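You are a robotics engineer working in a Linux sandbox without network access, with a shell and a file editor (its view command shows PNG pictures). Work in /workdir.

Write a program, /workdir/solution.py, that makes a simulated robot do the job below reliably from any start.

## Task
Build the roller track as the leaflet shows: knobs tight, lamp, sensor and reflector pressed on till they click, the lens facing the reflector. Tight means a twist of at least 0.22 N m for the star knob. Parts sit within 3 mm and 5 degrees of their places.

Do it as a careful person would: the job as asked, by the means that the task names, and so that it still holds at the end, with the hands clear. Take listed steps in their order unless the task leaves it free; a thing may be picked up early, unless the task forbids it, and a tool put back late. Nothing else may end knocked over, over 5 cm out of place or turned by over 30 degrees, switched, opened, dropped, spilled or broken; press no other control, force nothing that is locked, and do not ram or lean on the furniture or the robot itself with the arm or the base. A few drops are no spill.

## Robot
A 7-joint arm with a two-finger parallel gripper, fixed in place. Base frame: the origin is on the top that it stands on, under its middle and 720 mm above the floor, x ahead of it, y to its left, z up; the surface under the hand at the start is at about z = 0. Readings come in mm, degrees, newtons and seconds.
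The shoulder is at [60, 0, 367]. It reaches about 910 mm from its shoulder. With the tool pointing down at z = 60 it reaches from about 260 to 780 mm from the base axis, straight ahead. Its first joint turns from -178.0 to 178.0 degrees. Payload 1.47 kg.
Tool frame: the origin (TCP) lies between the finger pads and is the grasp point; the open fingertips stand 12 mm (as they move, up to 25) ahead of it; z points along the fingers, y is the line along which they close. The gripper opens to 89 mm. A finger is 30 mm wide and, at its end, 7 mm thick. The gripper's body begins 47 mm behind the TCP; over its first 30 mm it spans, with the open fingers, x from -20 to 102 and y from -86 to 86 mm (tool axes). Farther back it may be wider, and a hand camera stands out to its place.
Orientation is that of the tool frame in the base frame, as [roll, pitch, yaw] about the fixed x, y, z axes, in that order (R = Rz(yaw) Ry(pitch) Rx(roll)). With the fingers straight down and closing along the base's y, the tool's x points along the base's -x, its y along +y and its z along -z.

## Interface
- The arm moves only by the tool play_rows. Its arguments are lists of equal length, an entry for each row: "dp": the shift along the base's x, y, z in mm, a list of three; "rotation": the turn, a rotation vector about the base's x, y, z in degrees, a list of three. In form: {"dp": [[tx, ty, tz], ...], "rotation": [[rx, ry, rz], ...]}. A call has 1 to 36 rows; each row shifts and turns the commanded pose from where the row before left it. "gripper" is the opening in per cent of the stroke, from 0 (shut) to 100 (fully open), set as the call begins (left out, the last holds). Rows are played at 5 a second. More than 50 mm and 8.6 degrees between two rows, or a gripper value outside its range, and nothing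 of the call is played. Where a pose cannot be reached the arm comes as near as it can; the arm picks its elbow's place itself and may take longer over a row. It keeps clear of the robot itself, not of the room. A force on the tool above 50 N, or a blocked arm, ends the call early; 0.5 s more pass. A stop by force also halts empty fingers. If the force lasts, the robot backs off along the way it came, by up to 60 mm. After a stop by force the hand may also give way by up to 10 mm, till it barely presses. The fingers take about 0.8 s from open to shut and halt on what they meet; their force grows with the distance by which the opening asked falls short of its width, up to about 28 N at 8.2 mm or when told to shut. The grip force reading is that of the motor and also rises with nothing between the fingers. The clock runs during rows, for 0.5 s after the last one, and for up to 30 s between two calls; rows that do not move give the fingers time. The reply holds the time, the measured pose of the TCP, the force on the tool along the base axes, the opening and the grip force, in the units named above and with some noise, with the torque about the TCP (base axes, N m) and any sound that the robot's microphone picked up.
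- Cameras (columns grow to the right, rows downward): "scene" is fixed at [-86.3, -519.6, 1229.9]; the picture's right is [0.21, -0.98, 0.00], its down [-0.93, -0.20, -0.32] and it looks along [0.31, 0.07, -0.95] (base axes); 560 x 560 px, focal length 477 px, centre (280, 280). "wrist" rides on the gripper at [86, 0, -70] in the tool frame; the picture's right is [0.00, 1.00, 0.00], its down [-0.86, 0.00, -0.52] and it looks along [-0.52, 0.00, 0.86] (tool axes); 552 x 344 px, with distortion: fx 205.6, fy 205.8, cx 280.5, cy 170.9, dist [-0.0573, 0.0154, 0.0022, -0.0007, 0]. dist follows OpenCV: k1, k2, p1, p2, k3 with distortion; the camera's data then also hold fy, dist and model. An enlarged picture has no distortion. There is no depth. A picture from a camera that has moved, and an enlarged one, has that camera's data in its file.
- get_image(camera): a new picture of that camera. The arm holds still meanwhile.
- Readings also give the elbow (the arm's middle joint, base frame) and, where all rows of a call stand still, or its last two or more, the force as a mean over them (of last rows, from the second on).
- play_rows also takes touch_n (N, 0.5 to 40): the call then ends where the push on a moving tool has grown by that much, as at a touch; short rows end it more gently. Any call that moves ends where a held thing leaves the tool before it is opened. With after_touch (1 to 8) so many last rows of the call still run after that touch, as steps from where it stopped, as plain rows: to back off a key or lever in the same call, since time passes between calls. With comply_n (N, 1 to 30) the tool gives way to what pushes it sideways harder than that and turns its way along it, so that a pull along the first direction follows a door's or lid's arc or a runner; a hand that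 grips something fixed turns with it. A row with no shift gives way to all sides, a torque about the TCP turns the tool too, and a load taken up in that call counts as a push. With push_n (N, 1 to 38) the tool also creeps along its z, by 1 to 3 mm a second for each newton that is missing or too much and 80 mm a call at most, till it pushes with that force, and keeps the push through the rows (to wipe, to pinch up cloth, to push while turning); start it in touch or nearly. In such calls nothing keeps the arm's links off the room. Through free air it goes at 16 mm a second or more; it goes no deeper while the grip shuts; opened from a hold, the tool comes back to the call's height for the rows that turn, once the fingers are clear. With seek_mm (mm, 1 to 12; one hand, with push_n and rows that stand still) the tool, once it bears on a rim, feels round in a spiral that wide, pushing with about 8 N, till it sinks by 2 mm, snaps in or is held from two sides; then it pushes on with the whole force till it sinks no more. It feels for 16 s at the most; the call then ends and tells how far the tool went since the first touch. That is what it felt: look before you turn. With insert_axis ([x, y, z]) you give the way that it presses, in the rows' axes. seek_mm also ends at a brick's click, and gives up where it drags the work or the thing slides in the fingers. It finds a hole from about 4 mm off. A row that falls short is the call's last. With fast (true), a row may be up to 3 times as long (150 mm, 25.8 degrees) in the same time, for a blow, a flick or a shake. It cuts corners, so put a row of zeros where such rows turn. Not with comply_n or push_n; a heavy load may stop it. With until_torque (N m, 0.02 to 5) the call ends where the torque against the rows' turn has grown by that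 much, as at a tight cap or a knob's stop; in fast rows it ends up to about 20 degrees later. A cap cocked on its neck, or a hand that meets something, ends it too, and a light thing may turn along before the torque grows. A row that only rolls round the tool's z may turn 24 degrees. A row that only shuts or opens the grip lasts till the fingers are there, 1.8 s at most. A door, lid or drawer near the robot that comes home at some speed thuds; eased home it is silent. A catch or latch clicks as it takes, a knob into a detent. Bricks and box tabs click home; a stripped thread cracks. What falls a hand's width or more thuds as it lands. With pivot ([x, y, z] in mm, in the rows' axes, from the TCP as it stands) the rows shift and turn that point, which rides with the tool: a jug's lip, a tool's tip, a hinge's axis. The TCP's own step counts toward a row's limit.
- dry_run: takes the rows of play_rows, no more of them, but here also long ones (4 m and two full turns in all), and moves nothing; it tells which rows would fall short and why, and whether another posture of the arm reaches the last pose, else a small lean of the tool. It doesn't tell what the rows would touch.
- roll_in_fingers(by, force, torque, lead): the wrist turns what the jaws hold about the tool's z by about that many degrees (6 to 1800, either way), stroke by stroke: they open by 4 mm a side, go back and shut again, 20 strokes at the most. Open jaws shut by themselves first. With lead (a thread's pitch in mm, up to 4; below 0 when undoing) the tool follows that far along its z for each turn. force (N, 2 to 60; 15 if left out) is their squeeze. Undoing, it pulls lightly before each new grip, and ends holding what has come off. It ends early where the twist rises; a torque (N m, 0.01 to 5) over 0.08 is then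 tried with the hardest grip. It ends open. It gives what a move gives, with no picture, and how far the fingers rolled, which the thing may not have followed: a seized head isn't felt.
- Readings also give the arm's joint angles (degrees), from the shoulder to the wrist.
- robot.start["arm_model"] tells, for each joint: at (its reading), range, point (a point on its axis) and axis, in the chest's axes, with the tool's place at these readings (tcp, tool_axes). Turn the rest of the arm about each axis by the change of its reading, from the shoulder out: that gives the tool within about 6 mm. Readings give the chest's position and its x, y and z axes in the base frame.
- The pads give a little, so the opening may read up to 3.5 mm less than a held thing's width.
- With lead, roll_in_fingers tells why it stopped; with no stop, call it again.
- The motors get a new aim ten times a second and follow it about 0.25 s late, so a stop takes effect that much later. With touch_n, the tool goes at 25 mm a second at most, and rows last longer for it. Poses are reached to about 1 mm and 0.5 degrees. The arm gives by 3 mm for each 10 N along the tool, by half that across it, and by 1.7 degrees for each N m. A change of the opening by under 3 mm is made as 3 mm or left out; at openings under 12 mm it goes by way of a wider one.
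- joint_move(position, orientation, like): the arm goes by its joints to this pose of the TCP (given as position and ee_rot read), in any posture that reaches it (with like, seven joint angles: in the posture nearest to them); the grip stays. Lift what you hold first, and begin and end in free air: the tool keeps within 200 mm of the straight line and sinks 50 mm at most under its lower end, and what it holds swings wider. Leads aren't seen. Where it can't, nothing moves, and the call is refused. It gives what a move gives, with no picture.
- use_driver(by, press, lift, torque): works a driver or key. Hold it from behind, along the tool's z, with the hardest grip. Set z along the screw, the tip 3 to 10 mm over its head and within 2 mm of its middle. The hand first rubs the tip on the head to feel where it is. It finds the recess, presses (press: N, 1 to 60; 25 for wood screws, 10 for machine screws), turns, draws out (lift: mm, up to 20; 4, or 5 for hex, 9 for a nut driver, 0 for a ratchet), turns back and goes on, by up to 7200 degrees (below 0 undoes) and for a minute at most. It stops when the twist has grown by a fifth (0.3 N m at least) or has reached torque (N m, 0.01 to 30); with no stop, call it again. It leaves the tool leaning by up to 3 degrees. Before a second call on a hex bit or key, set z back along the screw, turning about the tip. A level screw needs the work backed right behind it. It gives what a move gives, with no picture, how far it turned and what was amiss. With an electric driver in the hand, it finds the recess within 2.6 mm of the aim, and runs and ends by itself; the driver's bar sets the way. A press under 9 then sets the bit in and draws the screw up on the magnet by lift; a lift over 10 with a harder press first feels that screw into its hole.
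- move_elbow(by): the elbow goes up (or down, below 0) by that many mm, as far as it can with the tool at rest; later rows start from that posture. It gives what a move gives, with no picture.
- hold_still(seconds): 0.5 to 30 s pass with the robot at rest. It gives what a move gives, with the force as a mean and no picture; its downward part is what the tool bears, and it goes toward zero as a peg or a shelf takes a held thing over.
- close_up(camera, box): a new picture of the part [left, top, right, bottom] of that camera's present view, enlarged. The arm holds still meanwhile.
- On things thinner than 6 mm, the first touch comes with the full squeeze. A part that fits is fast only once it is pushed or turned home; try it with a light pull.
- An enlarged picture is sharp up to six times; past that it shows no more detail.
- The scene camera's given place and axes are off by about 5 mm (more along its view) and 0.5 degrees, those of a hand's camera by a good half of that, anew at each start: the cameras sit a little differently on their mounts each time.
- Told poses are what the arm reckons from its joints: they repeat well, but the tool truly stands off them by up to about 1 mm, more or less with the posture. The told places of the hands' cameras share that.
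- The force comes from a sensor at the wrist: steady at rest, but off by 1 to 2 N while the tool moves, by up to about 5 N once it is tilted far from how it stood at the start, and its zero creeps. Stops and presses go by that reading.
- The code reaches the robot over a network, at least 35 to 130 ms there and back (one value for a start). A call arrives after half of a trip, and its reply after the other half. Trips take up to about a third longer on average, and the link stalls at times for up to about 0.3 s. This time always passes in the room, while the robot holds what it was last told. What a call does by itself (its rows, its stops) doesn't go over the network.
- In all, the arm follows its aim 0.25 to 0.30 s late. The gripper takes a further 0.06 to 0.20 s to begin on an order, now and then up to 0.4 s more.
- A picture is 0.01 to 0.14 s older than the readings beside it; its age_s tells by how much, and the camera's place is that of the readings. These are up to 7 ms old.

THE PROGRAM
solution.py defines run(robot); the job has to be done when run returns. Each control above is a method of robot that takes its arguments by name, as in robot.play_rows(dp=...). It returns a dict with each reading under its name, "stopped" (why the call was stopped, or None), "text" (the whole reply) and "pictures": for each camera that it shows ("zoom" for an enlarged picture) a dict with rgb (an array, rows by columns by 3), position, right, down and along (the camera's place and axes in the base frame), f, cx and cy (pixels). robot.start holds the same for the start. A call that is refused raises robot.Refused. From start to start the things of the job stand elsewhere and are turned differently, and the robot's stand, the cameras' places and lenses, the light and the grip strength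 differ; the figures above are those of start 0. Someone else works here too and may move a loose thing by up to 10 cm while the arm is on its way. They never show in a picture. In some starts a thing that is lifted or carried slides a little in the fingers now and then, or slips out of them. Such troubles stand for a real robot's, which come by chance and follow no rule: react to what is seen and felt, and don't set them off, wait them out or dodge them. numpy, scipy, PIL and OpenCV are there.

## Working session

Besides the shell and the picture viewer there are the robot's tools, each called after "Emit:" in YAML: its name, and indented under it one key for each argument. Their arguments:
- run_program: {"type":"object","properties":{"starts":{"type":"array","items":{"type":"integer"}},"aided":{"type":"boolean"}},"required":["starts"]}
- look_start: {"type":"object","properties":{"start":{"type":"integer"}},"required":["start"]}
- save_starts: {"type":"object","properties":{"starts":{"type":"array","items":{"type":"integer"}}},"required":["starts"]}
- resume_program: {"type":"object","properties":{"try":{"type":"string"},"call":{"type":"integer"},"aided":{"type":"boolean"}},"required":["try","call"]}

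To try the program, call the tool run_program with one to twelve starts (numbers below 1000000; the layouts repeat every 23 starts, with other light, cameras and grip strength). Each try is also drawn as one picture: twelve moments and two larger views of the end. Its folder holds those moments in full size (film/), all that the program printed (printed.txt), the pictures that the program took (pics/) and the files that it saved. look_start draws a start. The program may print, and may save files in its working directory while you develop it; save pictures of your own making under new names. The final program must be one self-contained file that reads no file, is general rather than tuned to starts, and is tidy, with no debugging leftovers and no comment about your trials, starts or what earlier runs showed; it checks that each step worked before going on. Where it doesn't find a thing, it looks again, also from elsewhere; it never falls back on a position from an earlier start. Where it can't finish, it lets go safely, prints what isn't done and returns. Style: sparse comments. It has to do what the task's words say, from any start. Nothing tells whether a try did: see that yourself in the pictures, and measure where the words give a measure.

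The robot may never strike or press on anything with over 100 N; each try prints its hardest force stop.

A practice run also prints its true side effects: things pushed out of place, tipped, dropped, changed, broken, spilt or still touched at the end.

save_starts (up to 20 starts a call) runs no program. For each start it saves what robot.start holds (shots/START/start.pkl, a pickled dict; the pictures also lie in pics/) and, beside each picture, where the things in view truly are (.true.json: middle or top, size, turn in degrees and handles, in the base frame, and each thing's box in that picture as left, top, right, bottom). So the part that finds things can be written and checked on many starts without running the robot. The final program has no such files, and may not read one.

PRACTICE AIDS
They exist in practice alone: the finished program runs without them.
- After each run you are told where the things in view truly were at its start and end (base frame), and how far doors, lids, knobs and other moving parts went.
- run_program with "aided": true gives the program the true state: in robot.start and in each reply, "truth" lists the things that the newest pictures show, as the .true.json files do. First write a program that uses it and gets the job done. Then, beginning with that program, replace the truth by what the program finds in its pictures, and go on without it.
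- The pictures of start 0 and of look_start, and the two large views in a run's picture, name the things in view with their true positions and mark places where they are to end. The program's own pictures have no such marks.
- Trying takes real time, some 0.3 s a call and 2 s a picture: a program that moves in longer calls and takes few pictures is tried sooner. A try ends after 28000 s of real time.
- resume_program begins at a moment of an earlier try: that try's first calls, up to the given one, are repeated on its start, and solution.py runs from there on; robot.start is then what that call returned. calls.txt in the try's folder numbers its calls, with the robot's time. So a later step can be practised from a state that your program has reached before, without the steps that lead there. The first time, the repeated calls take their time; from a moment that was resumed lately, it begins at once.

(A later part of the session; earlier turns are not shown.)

```bash
cd /workdir && cat src/c_view.py src/d_find.py
```

```text
# ---------------------------------------------------------------- pictures and pose fitting

def ramp(x, zero, one):
    return np.clip((x - zero) / (one - zero), 0, 1)


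def grey(rg, bg):
    return ramp(bg - rg, 0.08, 0.16) * ramp(bg - rg, 0.52, 0.42) * ramp(np.abs(bg + rg), 0.22, 0.14)


# How well a colour suits each name, from its brightness and its red and blue against green, all relative to the table.
TONES = {
    "blue": lambda lum, rg, bg: ramp(bg, 0.22, 0.30) * ramp(rg, -0.16, -0.23),
    "yellow": lambda lum, rg, bg: ramp(bg, -0.26, -0.37) * ramp(rg, 0.28, 0.20) * ramp(rg, -0.12, -0.04),
    "orange": lambda lum, rg, bg: ramp(bg, -0.2, -0.33) * ramp(rg, 0.22, 0.32),
    "red": lambda lum, rg, bg: ramp(rg, 0.25, 0.42) * ramp(bg, -0.26, -0.14),
    "green": lambda lum, rg, bg: ramp(rg + bg, -0.22, -0.38) * ramp(rg, -0.14, -0.26),
    "black": lambda lum, rg, bg: np.maximum(grey(rg, bg) * ramp(lum, -0.05, -0.25),
                                            ramp(lum, -1.0, -1.3) * ramp(np.abs(rg) + np.abs(bg), 0.5, 0.35)),
    "cap": lambda lum, rg, bg: grey(rg, bg) * ramp(lum, 0.1, -0.15),
    "steel": lambda lum, rg, bg: grey(rg, bg) * ramp(lum, -0.5, -0.2),
    "white": lambda lum, rg, bg: grey(rg, bg) * ramp(lum, -0.6, -0.3),
    "wood": lambda lum, rg, bg: ramp(bg - rg, -0.11, -0.19) * ramp(bg - rg, -0.55, -0.45) * ramp(np.abs(bg + rg), 0.24, 0.17),
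    "table": lambda lum, rg, bg: ramp(np.abs(bg - rg + 0.02), 0.15, 0.10) * ramp(np.abs(bg + rg), 0.14, 0.09),
}


def lookup(image, pixels):
    p = np.clip(pixels, -1, 9999).astype("f4").reshape(len(pixels), -1, 2)
    values = cv2.remap(image, p[..., 0], p[..., 1], cv2.INTER_LINEAR, borderMode=cv2.BORDER_REPLICATE)
    return values.reshape(pixels.shape[:-1] + image.shape[2:])


def log_colour(rgb):
    """Brightness and two colour differences, all as logarithms."""
    return np.log(rgb + 10) @ np.array([[1 / 3, 1, 0], [1 / 3, -1, -1], [1 / 3, 0, 1]], "f4")


class View:
    """An undistorted picture with its camera; mount is the correction to the camera's told place."""

    def __init__(self, picture, mount=None, tool=None, width=None):
        self.rgb = picture["rgb"]
        self.smooth = cv2.GaussianBlur(self.rgb.astype("f4"), (0, 0), 0.8)
        self.f = picture["f"]
        self.middle = np.array([picture["cx"], picture["cy"]]) - 0.5
        self.size = np.array(self.rgb.shape[1::-1])
        u, _, vt = np.linalg.svd(np.array([picture[k] for k in ("right", "down", "along")], float).T)
        self.told = pose(picture["position"], u @ vt)
        self.mount = np.eye(4) if mount is None else mount
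        self.tool, self.width = tool, width
        self.table = np.zeros(3)
        self.tones = {}

    @property
    def T(self):
        return self.told @ self.mount

    @property
    def eye(self):
        return self.T[:3, 3]

    def project(self, points):
        c = put(inv(self.T), points)
        return self.middle + self.f * c[..., :2] / np.maximum(c[..., 2:], 1e-3)

    def rays(self, pixels):
        xy = (np.asarray(pixels, float) - self.middle) / self.f
        return np.concatenate([xy, np.ones_like(xy[..., :1])], -1) @ self.T[:3, :3].T

    def on_level(self, pixels, z):
        rays = self.rays(pixels)
        return self.eye + rays * ((z - self.eye[2]) / np.minimum(rays[..., 2:], -1e-3))

    def inside(self, pixels, margin=0):
        return np.all((pixels >= margin) & (pixels <= self.size - 1 - margin), -1)

    def shows(self, points, margin=0):
        return self.inside(self.project(points), margin) & (put(inv(self.T), points)[..., 2] > 25)

    def depth(self, rays, blockers):
        """The multiple of each ray at which it meets the hand or one of the blockers."""
        result = np.full(len(rays), np.inf)
        hand = [] if self.tool is None else [(finger_shape(self.width), self.tool)]
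        for shape, T in [*blockers, *hand]:
            result = np.minimum(result, shape.entry(put(inv(T), self.eye), rays @ T[:3, :3]))
        return result

    def hidden(self, points, blockers):
        rays = points - self.eye
        return self.depth(rays, blockers) < 1 - 1.5 / norm(rays)

    def clear_of(self, blockers):
        """A coarse picture that is 1 where neither the hand nor a blocker shows."""
        grid = np.dstack(np.meshgrid(*[np.arange(0, n + 5, 6) for n in self.size]))
        free = np.isinf(self.depth(self.rays(grid.reshape(-1, 2)), blockers)).reshape(grid.shape[:2])
        return cv2.erode(free.astype("f4"), np.ones((2, 2)))

    def tone(self, names, pixels):
        if names not in self.tones:
            colour = np.moveaxis(log_colour(self.smooth) - self.table.astype("f4"), -1, 0)
            self.tones[names] = np.max([TONES[name](*colour) for name in names.split()], 0)
        return lookup(self.tones[names], pixels)

    def sample(self, pixels):
        return log_colour(lookup(self.smooth, pixels))


class Edges:
    """For points on a shape's edges: the edges that a picture shows near them, as offsets along the normal."""

    def __init__(self, view, shape, T, reach, blockers=(), spacing=7, pick=None):
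        self.view = view
        eye = put(inv(T), view.eye)
        depth = max(norm(eye - shape.centre), 60)
        points, along, side, length, tone, contour = shape.outline(eye, spacing * depth / view.f)
        world = put(T, points)
        keep = view.shows(world, 3)
        if pick is not None:
            keep &= pick(points, tone, contour)
        keep[keep] = ~view.hidden(world[keep], blockers)
        self.count = int(keep.sum())
        if self.count < 6:
            self.count = 0
            return
        self.points, self.tone, self.contour, world = points[keep], tone[keep], contour[keep], world[keep]
        self.start = view.project(world)
        tangent = view.project(world + 0.1 * along[keep] @ T[:3, :3].T) - self.start
        self.weight = np.minimum(norm(tangent) * 10 * length[keep] / spacing, 1.5)
        tangent = unit(tangent)
        self.normal = tangent[:, ::-1] * [1, -1]
        outward = view.project(world + 0.1 * side[keep] @ T[:3, :3].T) - self.start
        self.normal *= np.where(np.sum(self.normal * outward, 1) < 0, -1, 1)[:, None]
        self.scale = view.f / put(inv(view.T), world)[:, 2]
        half = int(np.clip(reach * np.median(self.scale), 4, 70)) + 3
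        steps = np.arange(-half, half + 1.0)
        line = self.start[:, None] + steps[:, None] * self.normal[:, None]
        rgb = np.mean([lookup(view.smooth, line + k * tangent[:, None]) for k in (-2, 0, 2)], 0)
        profile = log_colour(rgb)
        change = norm(rgb[:, 2:] - rgb[:, :-2])
        before, here, after = change[:, :-2], change[:, 1:-1], change[:, 2:]
        contrast = norm((profile[:, 3:-1] - profile[:, 1:-3]) * [1, 1.5, 1.5])
        strength = contrast ** 2 / (contrast ** 2 + 0.07 ** 2) * ((here >= before) & (here > after))
        strength *= view.inside(line[:, 2:-2], 1) * self.likeness(profile)
        offset = steps[2:-2] + 0.5 * (before - after) / np.minimum(before - 2 * here + after, -1e-6)
        best = np.argsort(-strength, 1)[:, :6]
        self.strength = np.take_along_axis(strength, best, 1)
        self.offset = np.where(self.strength > 0, np.take_along_axis(offset, best, 1), 0)

    def likeness(self, profile):
        """On the contour and round a roller's cap, favours steps from the thing's own colour to another."""
        result = np.full((self.count, profile.shape[1] - 4), 0.6)
        for tone in set(self.tone) & set(TONES):
            rows = (self.tone == tone) & (self.contour | (tone == "cap"))
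            if not rows.any():
                continue
            own = np.pad(TONES[tone](*np.moveaxis(profile[rows] - self.view.table, -1, 0)), ((0, 0), (1, 1)), "edge")
            brighter = profile[rows, 4:, 0] - profile[rows, :-4, 0]
            if tone == "cap":
                result[rows] = 0.02 + 3 * own[:, :-6] * ramp(brighter, 0.03, 0.15)
            elif tone == "steel":  # its rim mirrors the surroundings
                span = int(5 * np.median(self.scale)) + 1
                inward = cv2.dilate(own, np.ones((1, span)), anchor=(span - 1, 0))
                result[rows] = 0.1 + 1.9 * inward[:, :-6] * (1 - 0.9 * own[:, 5:-1])
            else:
                step = own[:, :-6] * (1 - 0.75 * own[:, 6:])
                if tone == "black":  # it takes on the hue of bright things nearby
                    step = np.maximum(step, 0.7 * ramp(brighter, 0.2, 0.5) * ramp(profile[rows, :-4, 0] - self.view.table[0], -0.2, -0.5))
                result[rows] = 0.1 + 0.9 * step
        return result

    def moved(self, T):
        return np.sum((self.view.project(put(T, self.points)) - self.start) * self.normal, 1)

    def pull(self, T, blur):
        """How far each point is from its likeliest edge (px), and how sure that is."""
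        gap = self.offset - self.moved(T)[:, None]
        sigma = np.maximum(blur * self.scale, 0.9)
        odds = self.strength * np.exp(-0.5 * (gap / sigma[:, None]) ** 2)
        total = odds.sum(1)
        return (odds * gap).sum(1) / (total + 1e-9), total / (total + 0.15) * self.weight, sigma

    def support(self, T, within=0.5):
        gap = self.offset - self.moved(T)[:, None]
        slack = np.maximum(within * self.scale, 1.2)[:, None]
        mirrored = (2.5 * self.scale * (self.tone == "steel"))[:, None]
        near = (gap < slack) & (gap > -slack - mirrored) & (self.strength > 0.12)
        return np.sum(near.any(1) * self.weight), self.weight.sum()


def refine(edges_of, pose_of, x, spread, reach, rounds=3):
    """Fits the parameters x, each held to zero by its spread; pose_of(x) gives the pose and sets any camera correction."""
    x, spread = np.array(x, float), np.array(spread, float)
    free = np.flatnonzero(spread > 0)
    blurs = np.geomspace(reach / 2, 0.25, rounds * 4).reshape(rounds, 4)
    sets, H = [], np.diag(1 / spread[free] ** 2)
    for row in blurs:
        sets = [e for e in edges_of(pose_of(x), max(2.5 * row[0], 2)) if e.count]
        if not sets:
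            break
        for blur in row:
            T = pose_of(x)
            gap, sure, sigma = (np.concatenate(c) for c in zip(*[e.pull(T, blur) for e in sets]))
            base = np.concatenate([e.moved(T) for e in sets])
            J = np.empty((len(base), len(free)))
            for column, k in enumerate(free):
                T = pose_of(x + 0.01 * (np.arange(len(x)) == k))
                J[:, column] = (np.concatenate([e.moved(T) for e in sets]) - base) / 0.01
            weighted = J.T * (sure / sigma ** 2)
            H = weighted @ J + np.diag(1 / spread[free] ** 2)
            x[free] += np.linalg.solve(H, weighted @ gap - x[free] / spread[free] ** 2)
    T = pose_of(x)
    found, total = np.sum([e.support(T) for e in sets] + [(0, 1e-6)], 0)
    return x, found / total, total


def fit(views, shape, T, spread, reach, blockers=(), about=None, rounds=3):
    """Refines a pose. The spreads are along and about the axes of the pose 'about' (default: level, at the shape's middle)."""
    about = pose(put(T, shape.centre)) if about is None else about
    rest = inv(about) @ T

    def pose_of(x):
        return about @ twist(x) @ rest

    def edges_of(now, within):
        return [Edges(v, shape, now, within, blockers) for v in views]

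    x, quality, amount = refine(edges_of, pose_of, np.zeros(6), spread, reach, rounds)
    return pose_of(x), quality, amount


def agreement(views, shape, T, blockers=()):
    """How far the shape's visible pieces have their own colours in the pictures; small pieces count too."""
    grid = np.dstack(np.meshgrid(*[np.linspace(0, 1, 36)] * 2)).reshape(-1, 2)
    tones = np.array([s.tone for s in shape.solids], object)
    sums = {tone: np.array([0, 1e-6]) for tone in tones if tone}
    for view in views:
        pixels = view.project(put(T, shape.vertices))
        low, high = np.clip(pixels.min(0), 0, view.size - 1), np.clip(pixels.max(0), 0, view.size - 1)
        pixels = low + grid * (high - low)
        rays = view.rays(pixels)
        depths = np.array([s.entry(put(inv(T), view.eye), rays @ T[:3, :3]) for s in shape.solids])
        seen = depths.min(0) < view.depth(rays, blockers)
        for tone in sums:
            own = seen & (tones[depths.argmin(0)] == tone)
            if own.any():
                sums[tone] += np.array([view.tone(tone, pixels[own]).sum(), own.sum()]) * np.prod(high - low)
    hits, area = np.transpose(list(sums.values()))
    return np.average(hits / area, weights=area ** 0.35)
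# ---------------------------------------------------------------- finding things

class Chart:
    """A grid over the table, onto which pictures are laid as if all they show lay at one height."""

    def __init__(self, views, centre, half, cell, masks=()):
        self.views, self.cell = views, cell
        self.origin = np.array(centre[:2]) - half
        ticks = np.arange(0, 2 * half + cell / 2, cell)
        self.xy = np.dstack(np.meshgrid(ticks, ticks)) + self.origin
        self.clear = [view.clear_of(masks) for view in views]

    def at(self, grid, points):
        return lookup(grid.astype("f4"), (points[..., :2] - self.origin) / self.cell)

    def covered(self, bodies, heights, margin):
        """The cells within a margin of the bodies at any of the heights."""
        result = np.zeros(self.xy.shape[:2], bool)
        for bulk, T in bodies:
            near = norm(self.xy - put(T, bulk.centre)[:2]) < bulk.radius + margin
            for z in heights if near.any() else []:
                result[near] |= bulk.gap(put(inv(T), np.c_[self.xy[near], np.full(near.sum(), z)]), margin + 1) < margin
        return result

    def layers(self, z):
        """For each view: the cells that it shows at a height, and their pixels."""
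        points = np.dstack([self.xy, np.full(self.xy.shape[:2], z)])
        for view, clear in zip(self.views, self.clear):
            rows, columns = (np.flatnonzero(view.shows(points[::8, ::8], -40).any(k)) for k in (1, 0))
            if len(rows):
                part = np.s_[max(8 * rows[0] - 8, 0):8 * rows[-1] + 9, max(8 * columns[0] - 8, 0):8 * columns[-1] + 9]
                pixels = view.project(points[part])
                steep = ramp(norm(points[part] - view.eye), 2.2 * (view.eye[2] - z), 1.4 * (view.eye[2] - z))
                yield view, part, pixels, view.inside(pixels) * lookup(clear, pixels / 6) * steep

    def level(self, tones, z):
        """How much of the tones each cell shows, and by how many views. The blue frame hides what is behind it."""
        amount, seen = np.zeros((2, *self.xy.shape[:2]), "f4")
        for view, part, pixels, weight in self.layers(z):
            if tones != "blue":
                weight = weight * (1 - 0.9 * view.tone("blue", pixels))
            amount[part] += weight * view.tone(tones, pixels)
            seen[part] += weight
        return amount / (seen + 0.02), seen

    def peaks(self, tones, z, inner, outer, yaws, count, allowed=True):
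        """Level poses at which the inner rectangles show the tones and the outer ones don't, best first."""
        share, seen = self.level(tones, z)
        known = np.minimum(seen, 1)
        reach = int(norm(np.abs(np.reshape(inner + outer, (-1, 2, 2))).max(2)).max() / self.cell) + 1
        offsets = np.dstack(np.meshgrid(*[np.arange(-reach, reach + 1) * self.cell] * 2))
        best, best_yaw = np.zeros((2, *share.shape))
        for yaw in yaws:
            x, y = np.moveaxis(offsets @ turn(Z, yaw)[:2, :2], 2, 0)
            means = []
            for rectangles, doubt in ((inner, 0), (outer, 0.5)):
                kernel = np.any([(x >= a) & (x <= b) & (y >= c) & (y <= d) for a, b, c, d in rectangles], 0).astype("f4")
                total, weight = (cv2.filter2D(m, -1, kernel / kernel.sum(), borderType=cv2.BORDER_CONSTANT)
                                 for m in (share * known, known))
                means.append((total + doubt * 0.3 * (1 - weight)) / (weight + 0.3 * (1 - weight)))
            better = (means[0] - means[1] > best) & allowed
            best[better], best_yaw[better] = (means[0] - means[1])[better], yaw
        found = []
        while len(found) < count and best.max() > 0.25:
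            k = np.unravel_index(best.argmax(), best.shape)
            found.append((best[k], flat(*self.xy[k], 0, best_yaw[k])))
            local = (self.xy - self.xy[k]) @ turn(Z, best_yaw[k])[:2, :2]
            best[np.all(np.abs(local) < np.abs(inner).max(0)[1::2] * 1.5 + 6, 2)] = 0
        return found


def blob(length, width, gap=8, band=12):
    """A rectangle and a band round it."""
    a, b = length / 2, width / 2
    c, d = a + gap, b + gap
    return [(-a, a, -b, b)], [(-c, c, d, d + band), (-c, c, -d - band, -d), (c, c + band, -d, d), (-c - band, -c, -d, d)]


class Kind:
    """How a kind of part is found: its tones at a height, its size from above and the turns to try on a find.
    Its rests tell which of its directions may point down, and how many regrips it is from upright then."""

    def __init__(self, count, tones, height, size, turns, rests=()):
        self.count, self.tones, self.height, self.size, self.turns = count, tones, height, size, turns
        self.rests = [(-Z, 0), *rests]


SIDES = [(X, 1), (-X, 1), (Y, 1), (-Y, 1)]
KINDS = {
    "guide rail": Kind(2, "yellow", 6, (284, 40), (0, 180), [(unit((0, -6, -5)), 0.5), (-Y, 1), (unit((0, 3, 7)), 2)]),
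    "end stop": Kind(1, "red", 25, (96, 22), (0,), [(X, 1), (-X, 1), (Y, 2), (-Y, 2)]),
    "steel roller": Kind(5, "steel", 19, (108, 24), (0,)),
    "brake roller": Kind(1, "black", 19, (106, 26), (0,)),
    "signal lamp": Kind(1, "orange", 32, (24, 24), (0,), SIDES),
    "light sensor": Kind(1, "green", 28, (20, 20), range(0, 360, 45), SIDES + [(Z, 2)]),
    "reflector": Kind(1, "white red", 22, (20, 20), range(0, 360, 45), SIDES + [(Z, 2)]),
    "star knob": Kind(4, "black", 28, (26, 26), (0, 30), SIDES + [(Z, 2)]),
}


def resting(kind, down=-Z):
    """The pose in which a part lies at the origin with one of its directions down."""
    axis = np.cross(down, -Z)
    R = turn(unit(axis) if norm(axis) > 0.01 else X, angle(down, -Z))
    return pose(-R @ SHAPES[kind].centre * [1, 1, 0] - Z * (SHAPES[kind].vertices @ R[2]).min(), R)


class Thing:
    def __init__(self, kind, T, score=1.0):
        self.kind, self.T, self.score = kind, T, score
        self.shape, self.bulk = SHAPES[kind], BULKS[kind]
        self.fitted, self.sure = False, True
        self.failed = []

    @property
    def centre(self):
        return put(self.T, self.shape.centre)

    @property
    def rest(self):
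        return min(KINDS[self.kind].rests, key=lambda rest: self.T[2, :3] @ rest[0])


def shown(view, shape, T, blockers):
    """The share of a shape that a view shows."""
    points = put(T, shape.centre + 0.7 * (shape.vertices[::max(1, len(shape.vertices) // 24)] - shape.centre))
    within = points[view.shows(points, 8)]
    return (~view.hidden(within, blockers)).sum() / len(points) if len(within) else 0


def nearest_views(views, shape, T, blockers, count=4):
    """The views that show the most of a shape."""
    shares = [shown(view, shape, T, blockers) for view in views]
    worth = [share ** 2 * view.f / norm(view.eye - put(T, shape.centre)) * (share > 0.25) for view, share in zip(views, shares)]
    return [views[k] for k in np.argsort(worth)[::-1][:count] if worth[k] > 0]


def match(views, kind, guesses, blockers, reach=12):
    """The best fit of a part from the guessed poses. A roller may lie on the tray."""
    shape = SHAPES[kind]
    views = nearest_views(views, shape, guesses[0], blockers)
    raised = ("roller" in kind) * min(len(views) / 2, 1)
    spread = [reach, reach, 4 * raised, 0, 10 * raised, 20 * (kind != "signal lamp")]
    best = Thing(kind, guesses[0], 0.0)
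    for T in guesses if views else []:
        T, quality, _ = fit(views, shape, T, spread, reach, blockers, flat(*put(T, shape.centre), heading(T[:3, 0])))
        score = quality * np.sqrt(agreement(views, shape, T, blockers))
        if score > best.score:
            best = Thing(kind, T, score)
    return best


def find_parts(chart, ground, kind, count, blockers):
    """Up to count parts of a kind, clear of the blockers."""
    spec, found = KINDS[kind], []
    yaws = range(0, 180, 4 if spec.size[0] > 200 else 9) if spec.size[0] > spec.size[1] else [0]
    allowed = ground.holds(chart.xy) & ~chart.covered(blockers, [spec.height], 8)
    for contrast, T in chart.peaks(spec.tones, spec.height, *blob(*spec.size), yaws, count + 5, allowed):
        if sum(t.score > 0.75 * contrast for t in found) >= count:
            break
        thing = match(chart.views, kind, [T @ flat(0, 0, 18 * ("roller" in kind), yaw) for yaw in spec.turns], blockers)
        log(f"   cand {kind} {np.round(thing.centre)} {heading(thing.T[:3, 0]):.0f} contrast {contrast:.2f} score {thing.score:.2f}")
        thing.score = np.sqrt(thing.score * contrast)
        if thing.score > 0.5 and all(norm(thing.centre - t.centre) > 20 for t in found):
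            found.append(thing)
    return sorted(found, key=lambda t: -t.score)[:count]


@functools.lru_cache(maxsize=None)
def probes(kind):
    """Points about a part's middle, within its coloured pieces and round them, with the weights that they count by."""
    shape = SHAPES[kind]
    points = np.random.default_rng(0).uniform(shape.vertices.min(0) - 10, shape.vertices.max(0) + 10, (8000, 3))
    gap = Shape([s for s in shape.solids if s.tone in KINDS[kind].tones]).gap(points, 12)
    inner, outer = points[gap < 0][:110], points[(gap > 4) & (gap < 10)][:110]
    return np.vstack([inner, outer]) - shape.centre, np.repeat([1 / len(inner), -0.5 / len(outer)], [len(inner), len(outer)])


def settle(views, kind, T, blockers):
    """The part fitted freely from a guess. It has to lie on something, and if it stands on the table, it stands straight."""
    shape = SHAPES[kind]
    T, quality, _ = fit(views, shape, T, [8, 8, 8, 12, 12, 15], 8, blockers)
    lowest = put(T, shape.vertices)[:, 2].min()
    if "roller" not in kind and angle(T[:3, 2], Z) < 7 and lowest < 3:
        T = flat(*put(T, shape.centre)[:2], 0, heading(T[:3, 0])) @ resting(kind)
    gap = clearance(put(T, part_points(kind)), blockers, max(lowest, 0.1)) + min(lowest, 0)
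    return Thing(kind, T, quality * np.sqrt(agreement(views, shape, T, blockers)) * (0.5 + 0.5 * ramp(abs(gap), 8, 3)))


def search(chart, kind, blockers, count, allowed=True):
    """Parts of a kind, however they lie, best first. Poses are shifted and turned till they fill
    the space in which the views agree on the part's colour, and then fitted to the edges."""
    spec, shape, cell = KINDS[kind], SHAPES[kind], chart.cell
    layers = [(z, *chart.level(spec.tones, z)) for z in np.arange(cell / 2, 125, cell)]
    space = np.array([share ** 2 * ramp(seen, 0, 1.6) * (allowed & ~chart.covered(blockers, [z], 2)) for z, share, seen in layers])
    origin = np.r_[chart.origin, cell / 2]
    points, weights = probes(kind)
    starts = np.array([turn(Z, yaw) @ resting(kind, down)[:3, :3] for down, _ in spec.rests for yaw in range(0, 360, 15)])
    dense, found = ndimage.gaussian_filter(space, 6 / cell), []
    while len(found) < count and dense.max() > 0.12:
        labels = ndimage.label(dense > 0.7 * dense.max())[0]
        lump = labels == labels.flat[dense.argmax()]
        dense[ndimage.binary_dilation(lump, iterations=5)] = 0
        R, p = starts, np.tile(np.argwhere(lump).mean(0)[::-1] * cell + origin, (len(starts), 1))
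        for step in np.geomspace(shape.radius / 3, 1.5, 16):
            moves = np.array([twist(step * v * [1, 1, 1, *[50 / shape.radius] * 3]) for v in np.r_[np.eye(7, 6), -np.eye(6)]])
            R, p = moves[:, None, :3, :3] @ R, p + moves[:, None, :3, 3]
            cells = (R @ points.T + (p - origin)[..., None]) / cell
            fill = ndimage.map_coordinates(space, np.moveaxis(cells, 2, 0)[::-1], order=1) @ weights
            R, p, fill = (a[fill.argmax(0), np.arange(len(starts))] for a in (R, p, fill))
        best = fill.reshape(-1, 6).argmax(1) + np.arange(0, len(fill), 6)
        guesses = [pose(p[k], R[k]) @ pose(-shape.centre) for k in best[np.argsort(-fill[best])] if fill[k] >= fill.max() - 0.2]
        views = nearest_views(chart.views, shape, guesses[0], blockers)
        things = [settle(views, kind, T, blockers) for T in guesses if views and fill.max() > 0.15]
        found.append(max(things, key=lambda t: t.score, default=Thing(kind, guesses[0], 0.0)))
        found[-1].score *= ramp(fill.max(), 0.1, 0.4)
        log(f"   lump {kind} {found[-1].centre.round()} up {found[-1].T[2, :3].round(2)} fill {fill.max():.2f} score {found[-1].score:.2f} others {sorted({(round(float(t.score), 2), t.rest[1]) for t in things})[::-1][1:5]}")
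    return sorted(found, key=lambda t: -t.score)


class Ground:
    """Where the table is, and what stands on it that the job has no name for."""

    def __init__(self, views, frame):
        self.chart = Chart(views, frame[:3, 3], 850, 5, [(STAND, np.eye(4))])
        self.unknown = self.chart.level("table", 0)[0] < 0.5
        wide = cv2.morphologyEx((~self.unknown).astype("u1"), cv2.MORPH_OPEN, np.ones((5, 5)))
        _, labels, stats, _ = cv2.connectedComponentsWithStats(wide | self.chart.covered([(FRAME_BULK, frame)], [TOP], 30))
        cells = np.argwhere(labels == 1 + stats[1:, 4].argmax())[:, ::-1]
        self.top = cv2.fillConvexPoly(np.zeros_like(wide), cv2.convexHull(cells), 1)
        self.clutter = np.zeros(wide.shape, "f4")

    def holds(self, points):
        return self.chart.at(cv2.erode(self.top, np.ones((5, 5))), points) > 0.5

    def explain(self, bodies):
        """Whatever else hides the table is taken to be the taller, the wider it is."""
        self.unknown &= ~self.chart.covered(bodies, [2, 15, 30, TOP - 2], 14)
        unknown = cv2.morphologyEx(self.unknown.astype("u1"), cv2.MORPH_OPEN, np.ones((2, 2)))
        self.clutter = unknown * (30 + 2 * self.chart.cell * cv2.distanceTransform(unknown, cv2.DIST_L2, 3))


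def table_colour(views, centre):
    """The prevailing colour round a place."""
    points = np.c_[np.dstack(np.meshgrid(*[np.arange(-280, 281, 12)] * 2)).reshape(-1, 2) + centre[:2], np.zeros(47 * 47)]
    colours = np.vstack([v.sample(v.project(points[v.shows(points)])) for v in views if v.shows(points).any()])
    colours = colours[colours[:, 1] > colours[:, 2] + 0.06]
    colour = np.median(colours, 0)
    for within in (0.1, 0.06, 0.06):
        colour = np.median(colours[norm(colours[:, 1:] - colour[1:]) < within], 0)
    return colour


def find_frame(views, centre):
    """The frame's pose, or None. Also corrects the hand camera's place, which all the views share."""
    chart = Chart(views, centre, 550, 5)
    inner = [(-200, 200, 62, 100), (-200, 200, -100, -62)]
    outer = [(-150, 150, -25, 25), (-200, 200, 125, 150), (-200, 200, -150, -125), (220, 245, -100, 100), (-245, -220, -100, 100)]
    for _, T in chart.peaks("blue", TOP - 4, inner, outer, range(0, 180, 3), 1):
        views = nearest_views(views, FRAME, T, [], 10)
        T = calibrate(views, T @ pose((-12, 0, 0)), 26, lambda points, tone, contour: contour & (np.abs(points[:, 0]) < 160))[0]
        guesses = [T @ pose((12, 0, 0)) @ flat(0, 0, 0, yaw) @ pose((-12, 0, 0)) for yaw in (0, 180)]
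        T = max((fit(views, FRAME, G, [10, 10, 0, 0, 0, 3], 14) for G in guesses), key=lambda r: r[1])[0]
        T, quality = calibrate(views, calibrate(views, T, 10)[0], 3)
        if quality > 0.5:
            return T
    return None


def calibrate(views, frame, reach, pick=None, blockers=()):
    def pose_of(x):
        views[0].mount[:] = twist(x[3:])
        return frame @ flat(x[0], x[1], 0, x[2])

    def edges_of(now, within):
        return [Edges(v, FRAME, now, within, blockers, 10, pick) for v in views]

    x, quality, _ = refine(edges_of, pose_of, np.r_[0, 0, 0, untwist(views[0].mount)], [9, 9, 2, 2, 2, 3, 0.3, 0.3, 0.3], reach)
    log("   calibrate", np.round(x, 2), round(quality, 2))
    return pose_of(x), quality


def find_fixtures(ground, frame):
    """Standing leaflets and the roller tray, as (bulk, pose)."""
    chart, found = ground.chart, []
    inner = [(-208, 208, 2, 26), (-208, -180, 0, 90), (180, 208, 0, 90)]
    outer = [(-210, 210, -36, -6), (220, 260, -10, 60), (-260, -220, -10, 60)]
    inland = cv2.erode(ground.top, np.ones((15, 15))) > 0
    for contrast, T in chart.peaks("white", 0, inner, outer, range(0, 360, 5), 2, inland):
        T, quality, _ = fit(nearest_views(chart.views, LEAFLET, T, [], 6), LEAFLET, T, [12, 12, 0, 0, 0, 4], 20, about=T)
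        log("   leaflet", np.round(T[:2, 3]), round(heading(T[:3, 0])), round(contrast, 2), round(quality, 2))
        if contrast > 0.55:
            found.append((LEAFLET_BULK, T))
    for contrast, T in chart.peaks("wood", 6, *blob(262, 184), range(0, 180, 5), 1, inland):
        T, quality, _ = fit(nearest_views(chart.views, TRAY, T, []), TRAY, T, [10, 10, 0, 0, 0, 4], 14, [(FRAME_BULK, frame)])
        log("   tray", np.round(T[:2, 3]), round(heading(T[:3, 0])), round(contrast, 2), round(quality, 2))
        if quality > 0.35:
            found.append((TRAY_BULK, T))
    return found
```

```bash
cd /workdir && cat src/e_arm.py src/f_plan.py
```

```text
# ---------------------------------------------------------------- the arm

DOWN = np.diag([1.0, -1.0, -1.0])
STILL = [0.0, 0.0, 0.0]


class Kinematics:
    """The arm's joints, with the elbow kept upright."""

    def __init__(self, start):
        model = start["arm_model"]
        chest = pose(start["chest position"], np.array(start["chest axes"]).T)
        self.at = np.array(model["at"])
        self.points = put(chest, model["point"])
        self.axes = unit(np.array(model["axis"]) @ chest[:3, :3].T)
        self.tool = chest @ pose(model["tcp"], np.array(model["tool_axes"]).T)
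        self.limits = np.array(model["range"]) + np.outer([5, 5, 5, 4, 20, 5, 12], [1, -1])
        self.limits[3, 0] = 24
        self.shoulder = self.points[1]

    def forward(self, q):
        R, t, points, axes = np.eye(3), np.zeros(3), np.empty((7, 3)), np.empty((7, 3))
        for k in range(7):
            points[k], axes[k] = R @ self.points[k] + t, R @ self.axes[k]
            R = R @ turn(self.axes[k], q[k] - self.at[k])
            t = points[k] - R @ self.points[k]
        return pose(t, R) @ self.tool, points, axes

    def may_reach(self, T):
        wrist = T[:3, 3] - 247 * T[:3, 2] - self.shoulder
        return norm(wrist - 76 * unit(wrist - (wrist @ T[:3, 2]) * T[:3, 2])) < 655

    def solve(self, T, seed=None):
        """The joint angles for a pose, or None."""
        if seed is None:
            wrist = T[:3, 3] - 247 * T[:3, 2] - self.shoulder
            bend = np.degrees(np.arccos(np.clip((norm(wrist) - 76) / 660, 0.2, 0.97)))
            lift = 85 - bend - np.degrees(np.arcsin(unit(wrist)[2]))
            spin = wrap(heading(wrist) - heading(T[:3, 0]))
            q = np.array([heading(wrist), lift, 0, 2 * bend + 10, 0, max(170 - lift - 2 * bend, 25), spin])
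        else:
            q = np.array(seed, float)
        for _ in range(25):
            now, points, axes = self.forward(q)
            R = T[:3, :3] @ now[:3, :3].T
            error = np.r_[(T[:3, 3] - now[:3, 3]) / 300, (R - R.T)[[2, 0, 1], [1, 2, 0]] / 2]
            if np.abs(error).max() < 1e-3:
                if seed is None:
                    q[6] = wrap(q[6])
                return q if np.all((q > self.limits[:, 0]) & (q < self.limits[:, 1])) and np.trace(R) > 2 else None
            J = np.r_[np.cross(axes, now[:3, 3] - points).T / 300, axes.T]
            J[:, 2] *= 0.15
            step = J.T @ np.linalg.solve(J @ J.T + 1e-4 * np.eye(6), error)
            step[2] *= 0.15
            q += np.degrees(step) * min(1, 0.4 / np.abs(step).max())
        return None

    def polar(self, T, roll):
        """Bearing, radius, height, lean (two angles) and the spin nearest to the last joint's angle."""
        p = T[:3, 3] - self.shoulder * [1, 1, 0]
        R = turn(Z, -heading(p)) @ T[:3, :3]
        lean = unit(np.cross(-Z, R[:, 2])) * angle(-Z, R[:, 2])
        spin = -heading(Rotation.from_rotvec(-lean, degrees=True).apply(R[:, 0]))
        return np.array([heading(p), norm(p[:2]), p[2], lean[0], lean[1], roll + wrap(spin - roll)])

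    def from_polar(self, bearing, radius, height, lean_x, lean_y, spin):
        lean = Rotation.from_rotvec([lean_x, lean_y, 0], degrees=True).as_matrix()
        return flat(*self.shoulder[:2], 0, bearing) @ pose((radius, 0, height), lean @ turn(Z, -spin) @ DOWN)


def between(A, B, share):
    R = Rotation.from_rotvec(rotvec(B @ inv(A)) * share, degrees=True).as_matrix()
    return pose(A[:3, 3] + share * (B[:3, 3] - A[:3, 3]), R @ A[:3, :3])


def row_count(A, B, step):
    return max(norm(B[:3, 3] - A[:3, 3]) / step, norm(rotvec(B @ inv(A))) / 8.0)


class Arm:
    def __init__(self, robot):
        self.robot = robot
        self.state = robot.start
        self.kin = Kinematics(robot.start)
        self.mount = np.eye(4)
        self.table = np.zeros(3)
        self.camera = View(robot.start["pictures"]["wrist"])
        self.camera_place = inv(self.T) @ self.camera.told
        self.sounds = []

    @property
    def T(self):
        return pose(self.state["position"], Rotation.from_euler("xyz", self.state["ee_rot"], degrees=True).as_matrix())

    @property
    def joints(self):
        return np.array(self.state["joint angles"])

    @property
    def width(self):
        return self.state["grip_width"]

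    @property
    def twist(self):
        """The clockwise twist that the hand gives."""
        return -self.state["torque"][2]

    @property
    def force(self):
        return np.array(self.state.get("mean force", self.state["contact_force"]), float)

    def call(self, name, **arguments):
        self.state = getattr(self.robot, name)(**arguments)
        self.sounds += [str(self.state["heard"])] if "heard" in self.state else []
        trace(self, name, arguments)
        return self.state["stopped"]

    def rows(self, shifts, turns=None, opening=None, **options):
        """Plays rows, in as many calls as they need; gives the reason of a stop."""
        shifts = np.array(shifts, float).reshape(-1, 3)
        turns = np.zeros_like(shifts) if turns is None else np.array(turns, float)
        if opening is not None:
            options["gripper"] = float(np.clip(100 * opening / STROKE, 0, 100))
        for k in np.array_split(np.arange(len(shifts)), (len(shifts) + 35) // 36):
            if self.call("play_rows", dp=shifts[k].tolist(), rotation=turns[k].tolist(), **options):
                break
        return self.state["stopped"]

    def steps(self, path, step, start=None):
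        """Rows along the poses, starting and ending gently."""
        path = [self.T if start is None else start, *path]
        marks = np.cumsum([0] + [row_count(a, b, step) + 1e-6 for a, b in zip(path, path[1:])])
        count = int(np.ceil(marks[-1]))
        pace = np.ones(count) if count < 3 else np.r_[0.4, np.ones(count), 0.4]
        poses = [path[0]]
        for mark in np.cumsum(pace) / pace.sum() * marks[-1]:
            k = min(np.searchsorted(marks, mark), len(path) - 1)
            poses.append(between(path[k - 1], path[k], (mark - marks[k - 1]) / (marks[k] - marks[k - 1])))
        return ([b[:3, 3] - a[:3, 3] for a, b in zip(poses, poses[1:])],
                [rotvec(b @ inv(a)) for a, b in zip(poses, poses[1:])])

    def follow(self, path, step=40, **options):
        return self.rows(*self.steps(path, step), **options)

    def push(self, force, rows=6, **options):
        return self.rows([STILL] * rows, push_n=force, insert_axis=[0, 0, -1], **options)

    def swivel(self, point, degrees, step, sink=0.0, **options):
        """Turns the tool clockwise about the vertical through a point."""
        count = int(np.ceil(abs(degrees) / step))
        poses = [flat(*point[:2], -sink * k, -degrees * k) @ flat(*-point[:2]) @ self.T for k in np.linspace(0, 1, count + 1)]
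        return self.rows(np.diff([T[:3, 3] for T in poses], axis=0), [-Z * degrees / count] * count, **options)

    def grip(self, opening):
        self.rows([STILL], opening=opening)

    def wait(self, seconds=0.5):
        self.call("hold_still", seconds=seconds)

    def reposture(self, T):
        q = self.kin.solve(T)
        self.call("joint_move", position=T[:3, 3].tolist(), like=q.tolist(),
                  orientation=Rotation.from_matrix(T[:3, :3]).as_euler("xyz", degrees=True).tolist())

    def picture(self, box):
        picture = self.robot.close_up(camera="wrist", box=[int(b) for b in box])["pictures"]["zoom"]
        view = View(picture, self.mount, self.T, round(self.width))
        view.table = self.table
        record(picture, self)
        return view

    def look(self, points):
        """An enlarged picture that takes in the points, as far as the camera sees them."""
        self.camera.told = self.T @ self.camera_place
        size = self.camera.size
        pixels = np.clip(self.camera.project(points), 0, size)
        low, high = pixels.min(0), pixels.max(0)
        half = np.minimum(np.maximum((high - low) / 2 + 8, 30), (170, 130))
        half = np.minimum(np.maximum(half, half[::-1] * 0.7), size / 2)
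        middle = np.clip((low + high) / 2, half, size - half)
        return self.picture([*(middle - half), *(middle + half)])
# ---------------------------------------------------------------- planning

BACK_OFF = 75.0
REGRIP = 6.0  # the cost of setting a part down to take it anew


class Hold:
    """Where the pads take a part: a point, the line across (or the axis of a round piece), the width there,
    and how far the fingertips pass that point. A hold with a max_tilt is good for fitting the part."""

    def __init__(self, centre, line, width, bites, cost=0.0, max_tilt=-1, round_=False):
        self.centre, self.line, self.width = np.array(centre, float), line, width
        self.bites, self.cost, self.max_tilt, self.round = bites, cost, max_tilt, round_

    def fits(self, tilt, slide):
        return abs(tilt) <= self.max_tilt and not slide


ROLLER_HOLDS = ([Hold((x, 0, 0), X, 30, (11, 8, 5.5), abs(x) / 10, 30 if abs(x) < 30 else -1, True) for x in (0, 15, -15, 32, -32, 47, -47)]
                + [Hold((x, 0, 0), X, 8, (9, 6), 9, round_=True) for x in (72, -72)])
HOLDS = {
    "steel roller": ROLLER_HOLDS,
    "brake roller": ROLLER_HOLDS,
    "guide rail": [Hold((x, -20, 14), Y, 4, (5, 2, -1), abs(x) / 12, -1 if x else 0) for x in (0, 25, -25, 50, -50)],
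    "star knob": [Hold((0, 0, 28), Z, 30, (6, 3, 0.5), 0, 24, True), Hold((0, 0, 24), Z, 30, (12, 6), round_=True)],
    "end stop": [Hold((x, 0, 30), Y, 24, (12, 6, 0), abs(x) / 10, -1 if x else 0) for x in (0, 20, -20, 42, -42)],
    "reflector": [Hold((0, 0.1, 41), Y, 9, (12, 7), 0, 0), Hold((0, 0, 40), Z, 26, (12, 7), 1.5, round_=True)],
    "light sensor": [Hold((0, 0, 38), X, 22, (13, 8), 0, 0), Hold((0, 0, 36), Z, 30, (12, 7), 1.5, round_=True)],
    "signal lamp": [Hold((0, 0, 28), Z, 30, (10, 7), 0, 0, True)],
}
SYMMETRY = {"steel roller": 180, "brake roller": 180, "end stop": 180, "star knob": 15, "signal lamp": 15}


def crowding(gap):
    return 8 / gap - 1 if gap > 0.7 else np.inf


class Grasp:
    def __init__(self, T, hold, opening, in_hand, direct, lift, cost):
        self.T, self.hold, self.opening, self.in_hand = T, hold, opening, in_hand
        self.direct, self.lift, self.cost = direct, lift, cost

    @property
    def above(self):
        return shifted(self.T, -BACK_OFF * self.T[:3, 2])


class World:
    """What is known of the table, and which moves it allows."""

    def __init__(self, kin, frame, ground, fixtures):
        self.kin, self.frame, self.ground = kin, frame, ground
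        self.fixtures = [(STAND, np.eye(4))] + fixtures
        self.things = []

    def bodies(self, *without):
        return [(FRAME_BULK, self.frame), *self.fixtures] + [(t.bulk, t.T) for t in self.things if t not in without]

    def loose(self, kind=None):
        return [t for t in self.things if not t.fitted and kind in (None, t.kind)]

    def in_frame(self, thing):
        return OPENING.gap(put(inv(self.frame), thing.centre)[None], 10)[0] < 5

    def masks(self):
        return [body for body in self.fixtures if body[0] is not TRAY_BULK]

    def intrusion(self, points):
        """How deep the points reach into things that have no name."""
        return max(0.0, (self.ground.chart.at(self.ground.clutter, points) - points[:, 2]).max())

    def posture(self, T, seed=None):
        q = self.kin.solve(T, seed) if self.kin.may_reach(T) else None
        if q is None:
            return None
        forearm = np.linspace(*self.kin.forward(q)[1][[3, 5]], 8)
        return q if clearance(forearm, self.fixtures[1:], 70) > 65 else None

    def stances(self, thing):
        """Rows of (cost, hold, tool axes before tilting, tilt, lean, slide along the pads), cheapest first."""
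        rows = []
        for hold in HOLDS[thing.kind]:
            line, leans = thing.T[:3, :3] @ hold.line, range(-36, 37, 6)
            if hold.round and abs(line[2]) > 0.7:
                across = [(thing.T[:3, :3] @ turn(Z, a) @ Y, 0.02 * abs(wrap(a, 60)) * (thing.kind == "star knob"))
                          for a in range(0, 360, 15)]
                leans = range(-18, 19, 6)
            elif hold.round:
                across = [(s * turn(line, a) @ unit(np.cross(line, Z)), abs(a) / 12) for a in range(-32, 33, 8) for s in (1, -1)]
                leans = [0]
            else:
                across = [(line, 0), (-line, 0)] * int(abs(line[2]) < 0.7)
            slides = (0, 7, -7) if thing.shape.radius < 40 else [0]
            for y, cost in across:
                z = unit(-Z + y[2] * y)
                R = np.c_[np.cross(y, z), y, z]
                for tilt, lean, slide in itertools.product(range(-48, 49, 6), leans, slides):
                    extra = abs(tilt) / 10 + abs(lean) / 4 + abs(slide) / 4 + REGRIP * (not hold.fits(tilt, slide))
                    rows.append((hold.cost + cost + extra, hold, R, tilt, lean, slide))
        return sorted(rows, key=lambda row: row[0])

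    def grasp(self, thing, target=None, ignore=(), near=None, worst=30.0):
        """The best way to take a thing; direct if it can be fitted at the target in that grip."""
        bodies = [b for b in self.bodies(thing, *ignore) if norm(put(b[1], b[0].centre) - thing.centre) < b[0].radius + 380]
        best, seats = None, {}
        for cost, hold, R, tilt, lean, slide in self.stances(thing):
            if cost >= worst:
                break
            square = pose(put(thing.T, hold.centre), R @ turn(Y, tilt))
            if near is not None:
                cost += min(norm(rotvec(square @ inv(near))) / 100, 0.8)
            for bite in hold.bites:
                offset = pose((slide, 0, bite - tip_depth(hold.width)))
                T = square @ pose(R=turn(X, lean)) @ offset
                total = cost + (hold.bites[0] - bite) / 4
                if total >= worst or not self.kin.may_reach(T):
                    continue
                in_hand = inv(square @ offset) @ thing.T
                direct = hold.fits(tilt, slide) and target is not None
                if direct:
                    key = id(hold), tilt, bite, hold.round or in_hand[:3, :3].round(1).tobytes()
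                    if key not in seats:
                        seats[key] = self.seating(thing, in_hand, hold.width, target)[0]
                    direct, total = seats[key] < REGRIP, total + min(seats[key], REGRIP)
                total += 5 * sum(row_count(T, failed, 10) < 1.5 for failed in thing.failed)
                shut = put(T, hand_points(round(hold.width)))
                if total >= worst or shut[:, 2].min() < 1.9:
                    continue
                fit_cost, opening = self.entry(thing, T, hold.width, bodies, worst - total)
                if opening is None:
                    continue
                q = self.posture(T)
                if q is None or self.posture(shifted(T, -BACK_OFF * T[:3, 2]), q) is None:
                    break
                lift_cost, lift = self.exit(thing, T, shut, q, bodies)
                total += fit_cost + lift_cost + max(0, abs(q[6]) - 130) / 30 + min(self.intrusion(shut), 80) / 10
                if total < worst:
                    worst, best = total, Grasp(T, hold, opening, in_hand, direct, lift, total)
        return best

    def entry(self, thing, T, width, bodies, worst):
        """The cost and the opening with which the fingers get down round a thing."""
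        best = worst, None
        shut = clearance(put(T, hand_points(round(width))), bodies, 8)
        for spare in (22, 32, 14, 9) if crowding(shut) < worst else ():
            opening = round(width + spare)
            points = swept(put(T, hand_points(opening)), -T[:3, 2], [0, 7, 16, 30, 50, BACK_OFF])
            own = clearance(points[points[:, 2] < 120], [(thing.bulk, thing.T)], 8)
            cost = 0.5 * crowding(own + 1) + (spare != 22) * 0.1
            if cost < best[0]:
                cost += crowding(clearance(points, bodies, shut))
                best = min(best, (cost, opening), key=lambda pair: pair[0])
        return best

    def exit(self, thing, T, hand, q, bodies):
        """The cost and the direction of the first lift."""
        points = np.vstack([hand[::2], put(thing.T, part_points(thing.kind))])
        best = np.inf, None
        for direction in (Z, unit(Z - T[:3, 2]), -T[:3, 2]):
            gap = clearance(swept(points, direction, [12, 22, 34, 48, BACK_OFF]), bodies, 4)
            if gap > -1.5 and 1 - gap / 4 < best[0] - 0.1 and self.posture(shifted(T, BACK_OFF * direction), q) is not None:
                best = 1 - gap / 4, direction
        return best

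    def variants(self, kind, in_hand, place):
        """The tool's poses that put a held part at a place."""
        if "roller" in kind:
            x = in_hand[:3, 0]
            y = unit(np.cross(-Z, x))
            in_hand = pose(in_hand[:3, 3], np.c_[x, y, np.cross(x, y)])
        return [place @ flat(0, 0, 0, yaw) @ inv(in_hand) for yaw in range(0, 360, SYMMETRY.get(kind, 360))]

    def seat_cost(self, thing, T, width):
        """How hard it is for the hand to come down to a pose and let go there, and the last joint's angle."""
        q = self.posture(T)
        if q is None or self.posture(shifted(T, 45 * Z), q) is None:
            return np.inf, 0
        points = swept(put(T, hand_points(round(width) + 10)), Z, [0, 12, 30])
        return crowding(1 + clearance(points, self.bodies(thing), 7)) / 3, q[6]

    def seating(self, thing, in_hand, width, target, near=None):
        """The cost and the tool's pose for fitting a held part at the target; the cost is infinite if it can't be."""
        if thing.kind == "star knob":
            T, span = self.stroke(thing, in_hand, target)
            return (240 / span - 1) / 2 if span else np.inf, T
        rows = []
        for T in self.variants(thing.kind, in_hand, target):
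            cost, roll = self.seat_cost(thing, T, width)
            rows.append((cost + max(0, abs(roll) - 110) / 30 + (0 if near is None else abs(roll - near) / 150), T))
        return min(rows, key=lambda row: row[0])

    def stroke(self, knob, in_hand, target):
        """The tool's pose at which the longest clockwise stroke on a knob begins, and that stroke's angle."""
        poses = self.variants(knob.kind, in_hand, target)[::-1]
        step = 360 // len(poses)
        free = [self.seat_cost(knob, T, 34)[0] < 2 for T in poses] * 2
        runs = [(free[k:k + len(poses)] + [False]).index(False) - 1 for k in range(len(poses))]
        first = int(np.argmax(runs))
        span = int(np.clip(runs[first] * step // 60 * 60, 0, 240))
        return poses[(first + (runs[first] - span // step) // 2) % len(poses)], span

    def parking(self, thing, in_hand, width):
        """The tool's pose that sets a held part down on the bare table, where it is easy to take, or None."""
        chart, bodies = self.ground.chart, self.bodies(thing)
        free = (self.ground.clutter == 0) & (self.ground.top > 0) & ~chart.covered(bodies, [2, 15, 30, TOP - 2, 80], 4)
        free &= ~chart.covered([(OPENING, self.frame)], [TOP - 2], 4)
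        room = cv2.distanceTransform(free.astype("u1"), cv2.DIST_L2, 3) * chart.cell
        spots = chart.xy[::2, ::2][room[::2, ::2] > 30]
        radius = norm(spots - self.kin.shoulder[:2])
        half = (thing.shape.vertices.max(0) - thing.shape.vertices.min(0)) / 2
        spine = np.outer(np.linspace(-1, 1, 9), X * max(half[0] - half[1], 0))
        rows = []
        for yaw in range(0, 360, 15):
            least = chart.at(room, spots[:, None] + (spine @ turn(Z, yaw).T)[:, :2]).min(1) - half[1]
            cost = (np.clip(60 - least, 0, None) / 8 + (norm(spots - thing.centre[:2]) + norm(spots - self.frame[:2, 3])) / 300
                    + np.clip(np.abs(radius - 470) - 130, 0, None) / 15)
            rows += [(cost[k], flat(*spots[k], 15 * ("roller" in thing.kind), yaw)) for k in np.argsort(cost)[:150:5] if least[k] > 12]
        best = np.inf, None
        for cost, place in sorted(rows, key=lambda row: row[0]):
            if cost >= best[0]:
                break
            T = self.variants(thing.kind, in_hand, place)[0]
            q = self.posture(T)
            if q is None or self.posture(shifted(T, BACK_OFF * Z), q) is None:
                continue
            hand = put(T, hand_points(round(width) + 20, False))
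            points = np.vstack([swept(hand, Z, [0, 30, BACK_OFF]), swept(hand, -T[:3, 2], [30, BACK_OFF])])
            cost += 3 * crowding(clearance(points, bodies, 20) / 2.5) + abs(q[6]) / 150 + self.intrusion(hand) / 10
            if cost < best[0] and self.grasp(Thing(thing.kind, place), ignore=[thing], worst=3):
                best = cost, T
        return best[1]

    def route(self, start, roll, goal, load, bodies):
        """The lowest clear path round the shoulder between two poses, for the load's points (tool frame), or None."""
        q = self.kin.solve(goal)
        if q is None:
            return None
        a, b = self.kin.polar(start, roll), self.kin.polar(goal, q[6])

        def margin(poses):
            points = np.vstack([put(T, load) for T in poses])
            return min(clearance(points, bodies, 16), points[:, 2].min(), 16 - self.intrusion(points) / 4)

        needed = min(margin([start]), margin([goal])) - 1.5
        for height, bulge in [(0, 0)] + list(itertools.product((120, 150, 190, 240, 300, 350, 410), (0, 1))):
            knots = [a, a.copy(), (a + b) / 2, b.copy(), b]
            for knot in knots[1:4]:
                knot[2] = max(knot[2], height)
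            if bulge:
                knots[2][[1, 3, 4]] = 420, 0, 0
            line = [a]
            for u, v in zip(knots, knots[1:]):
                count = np.abs((v - u) * [np.radians(max(u[1], v[1])), 1, 1, 3, 3, 2.5]).max() / 24
                line += list(np.linspace(u, v, int(np.ceil(count)) + 1)[1:])
            poses = [self.kin.from_polar(*x) for x in line[1:]] or [goal]
            if margin(poses) < needed:
                continue
            seed = q
            for T in poses[:0:-2]:
                seed = self.posture(T, seed * [1, 1, 0, 1, 1, 1, 1])
                if seed is None:
                    break
            else:
                return poses
        return None
```

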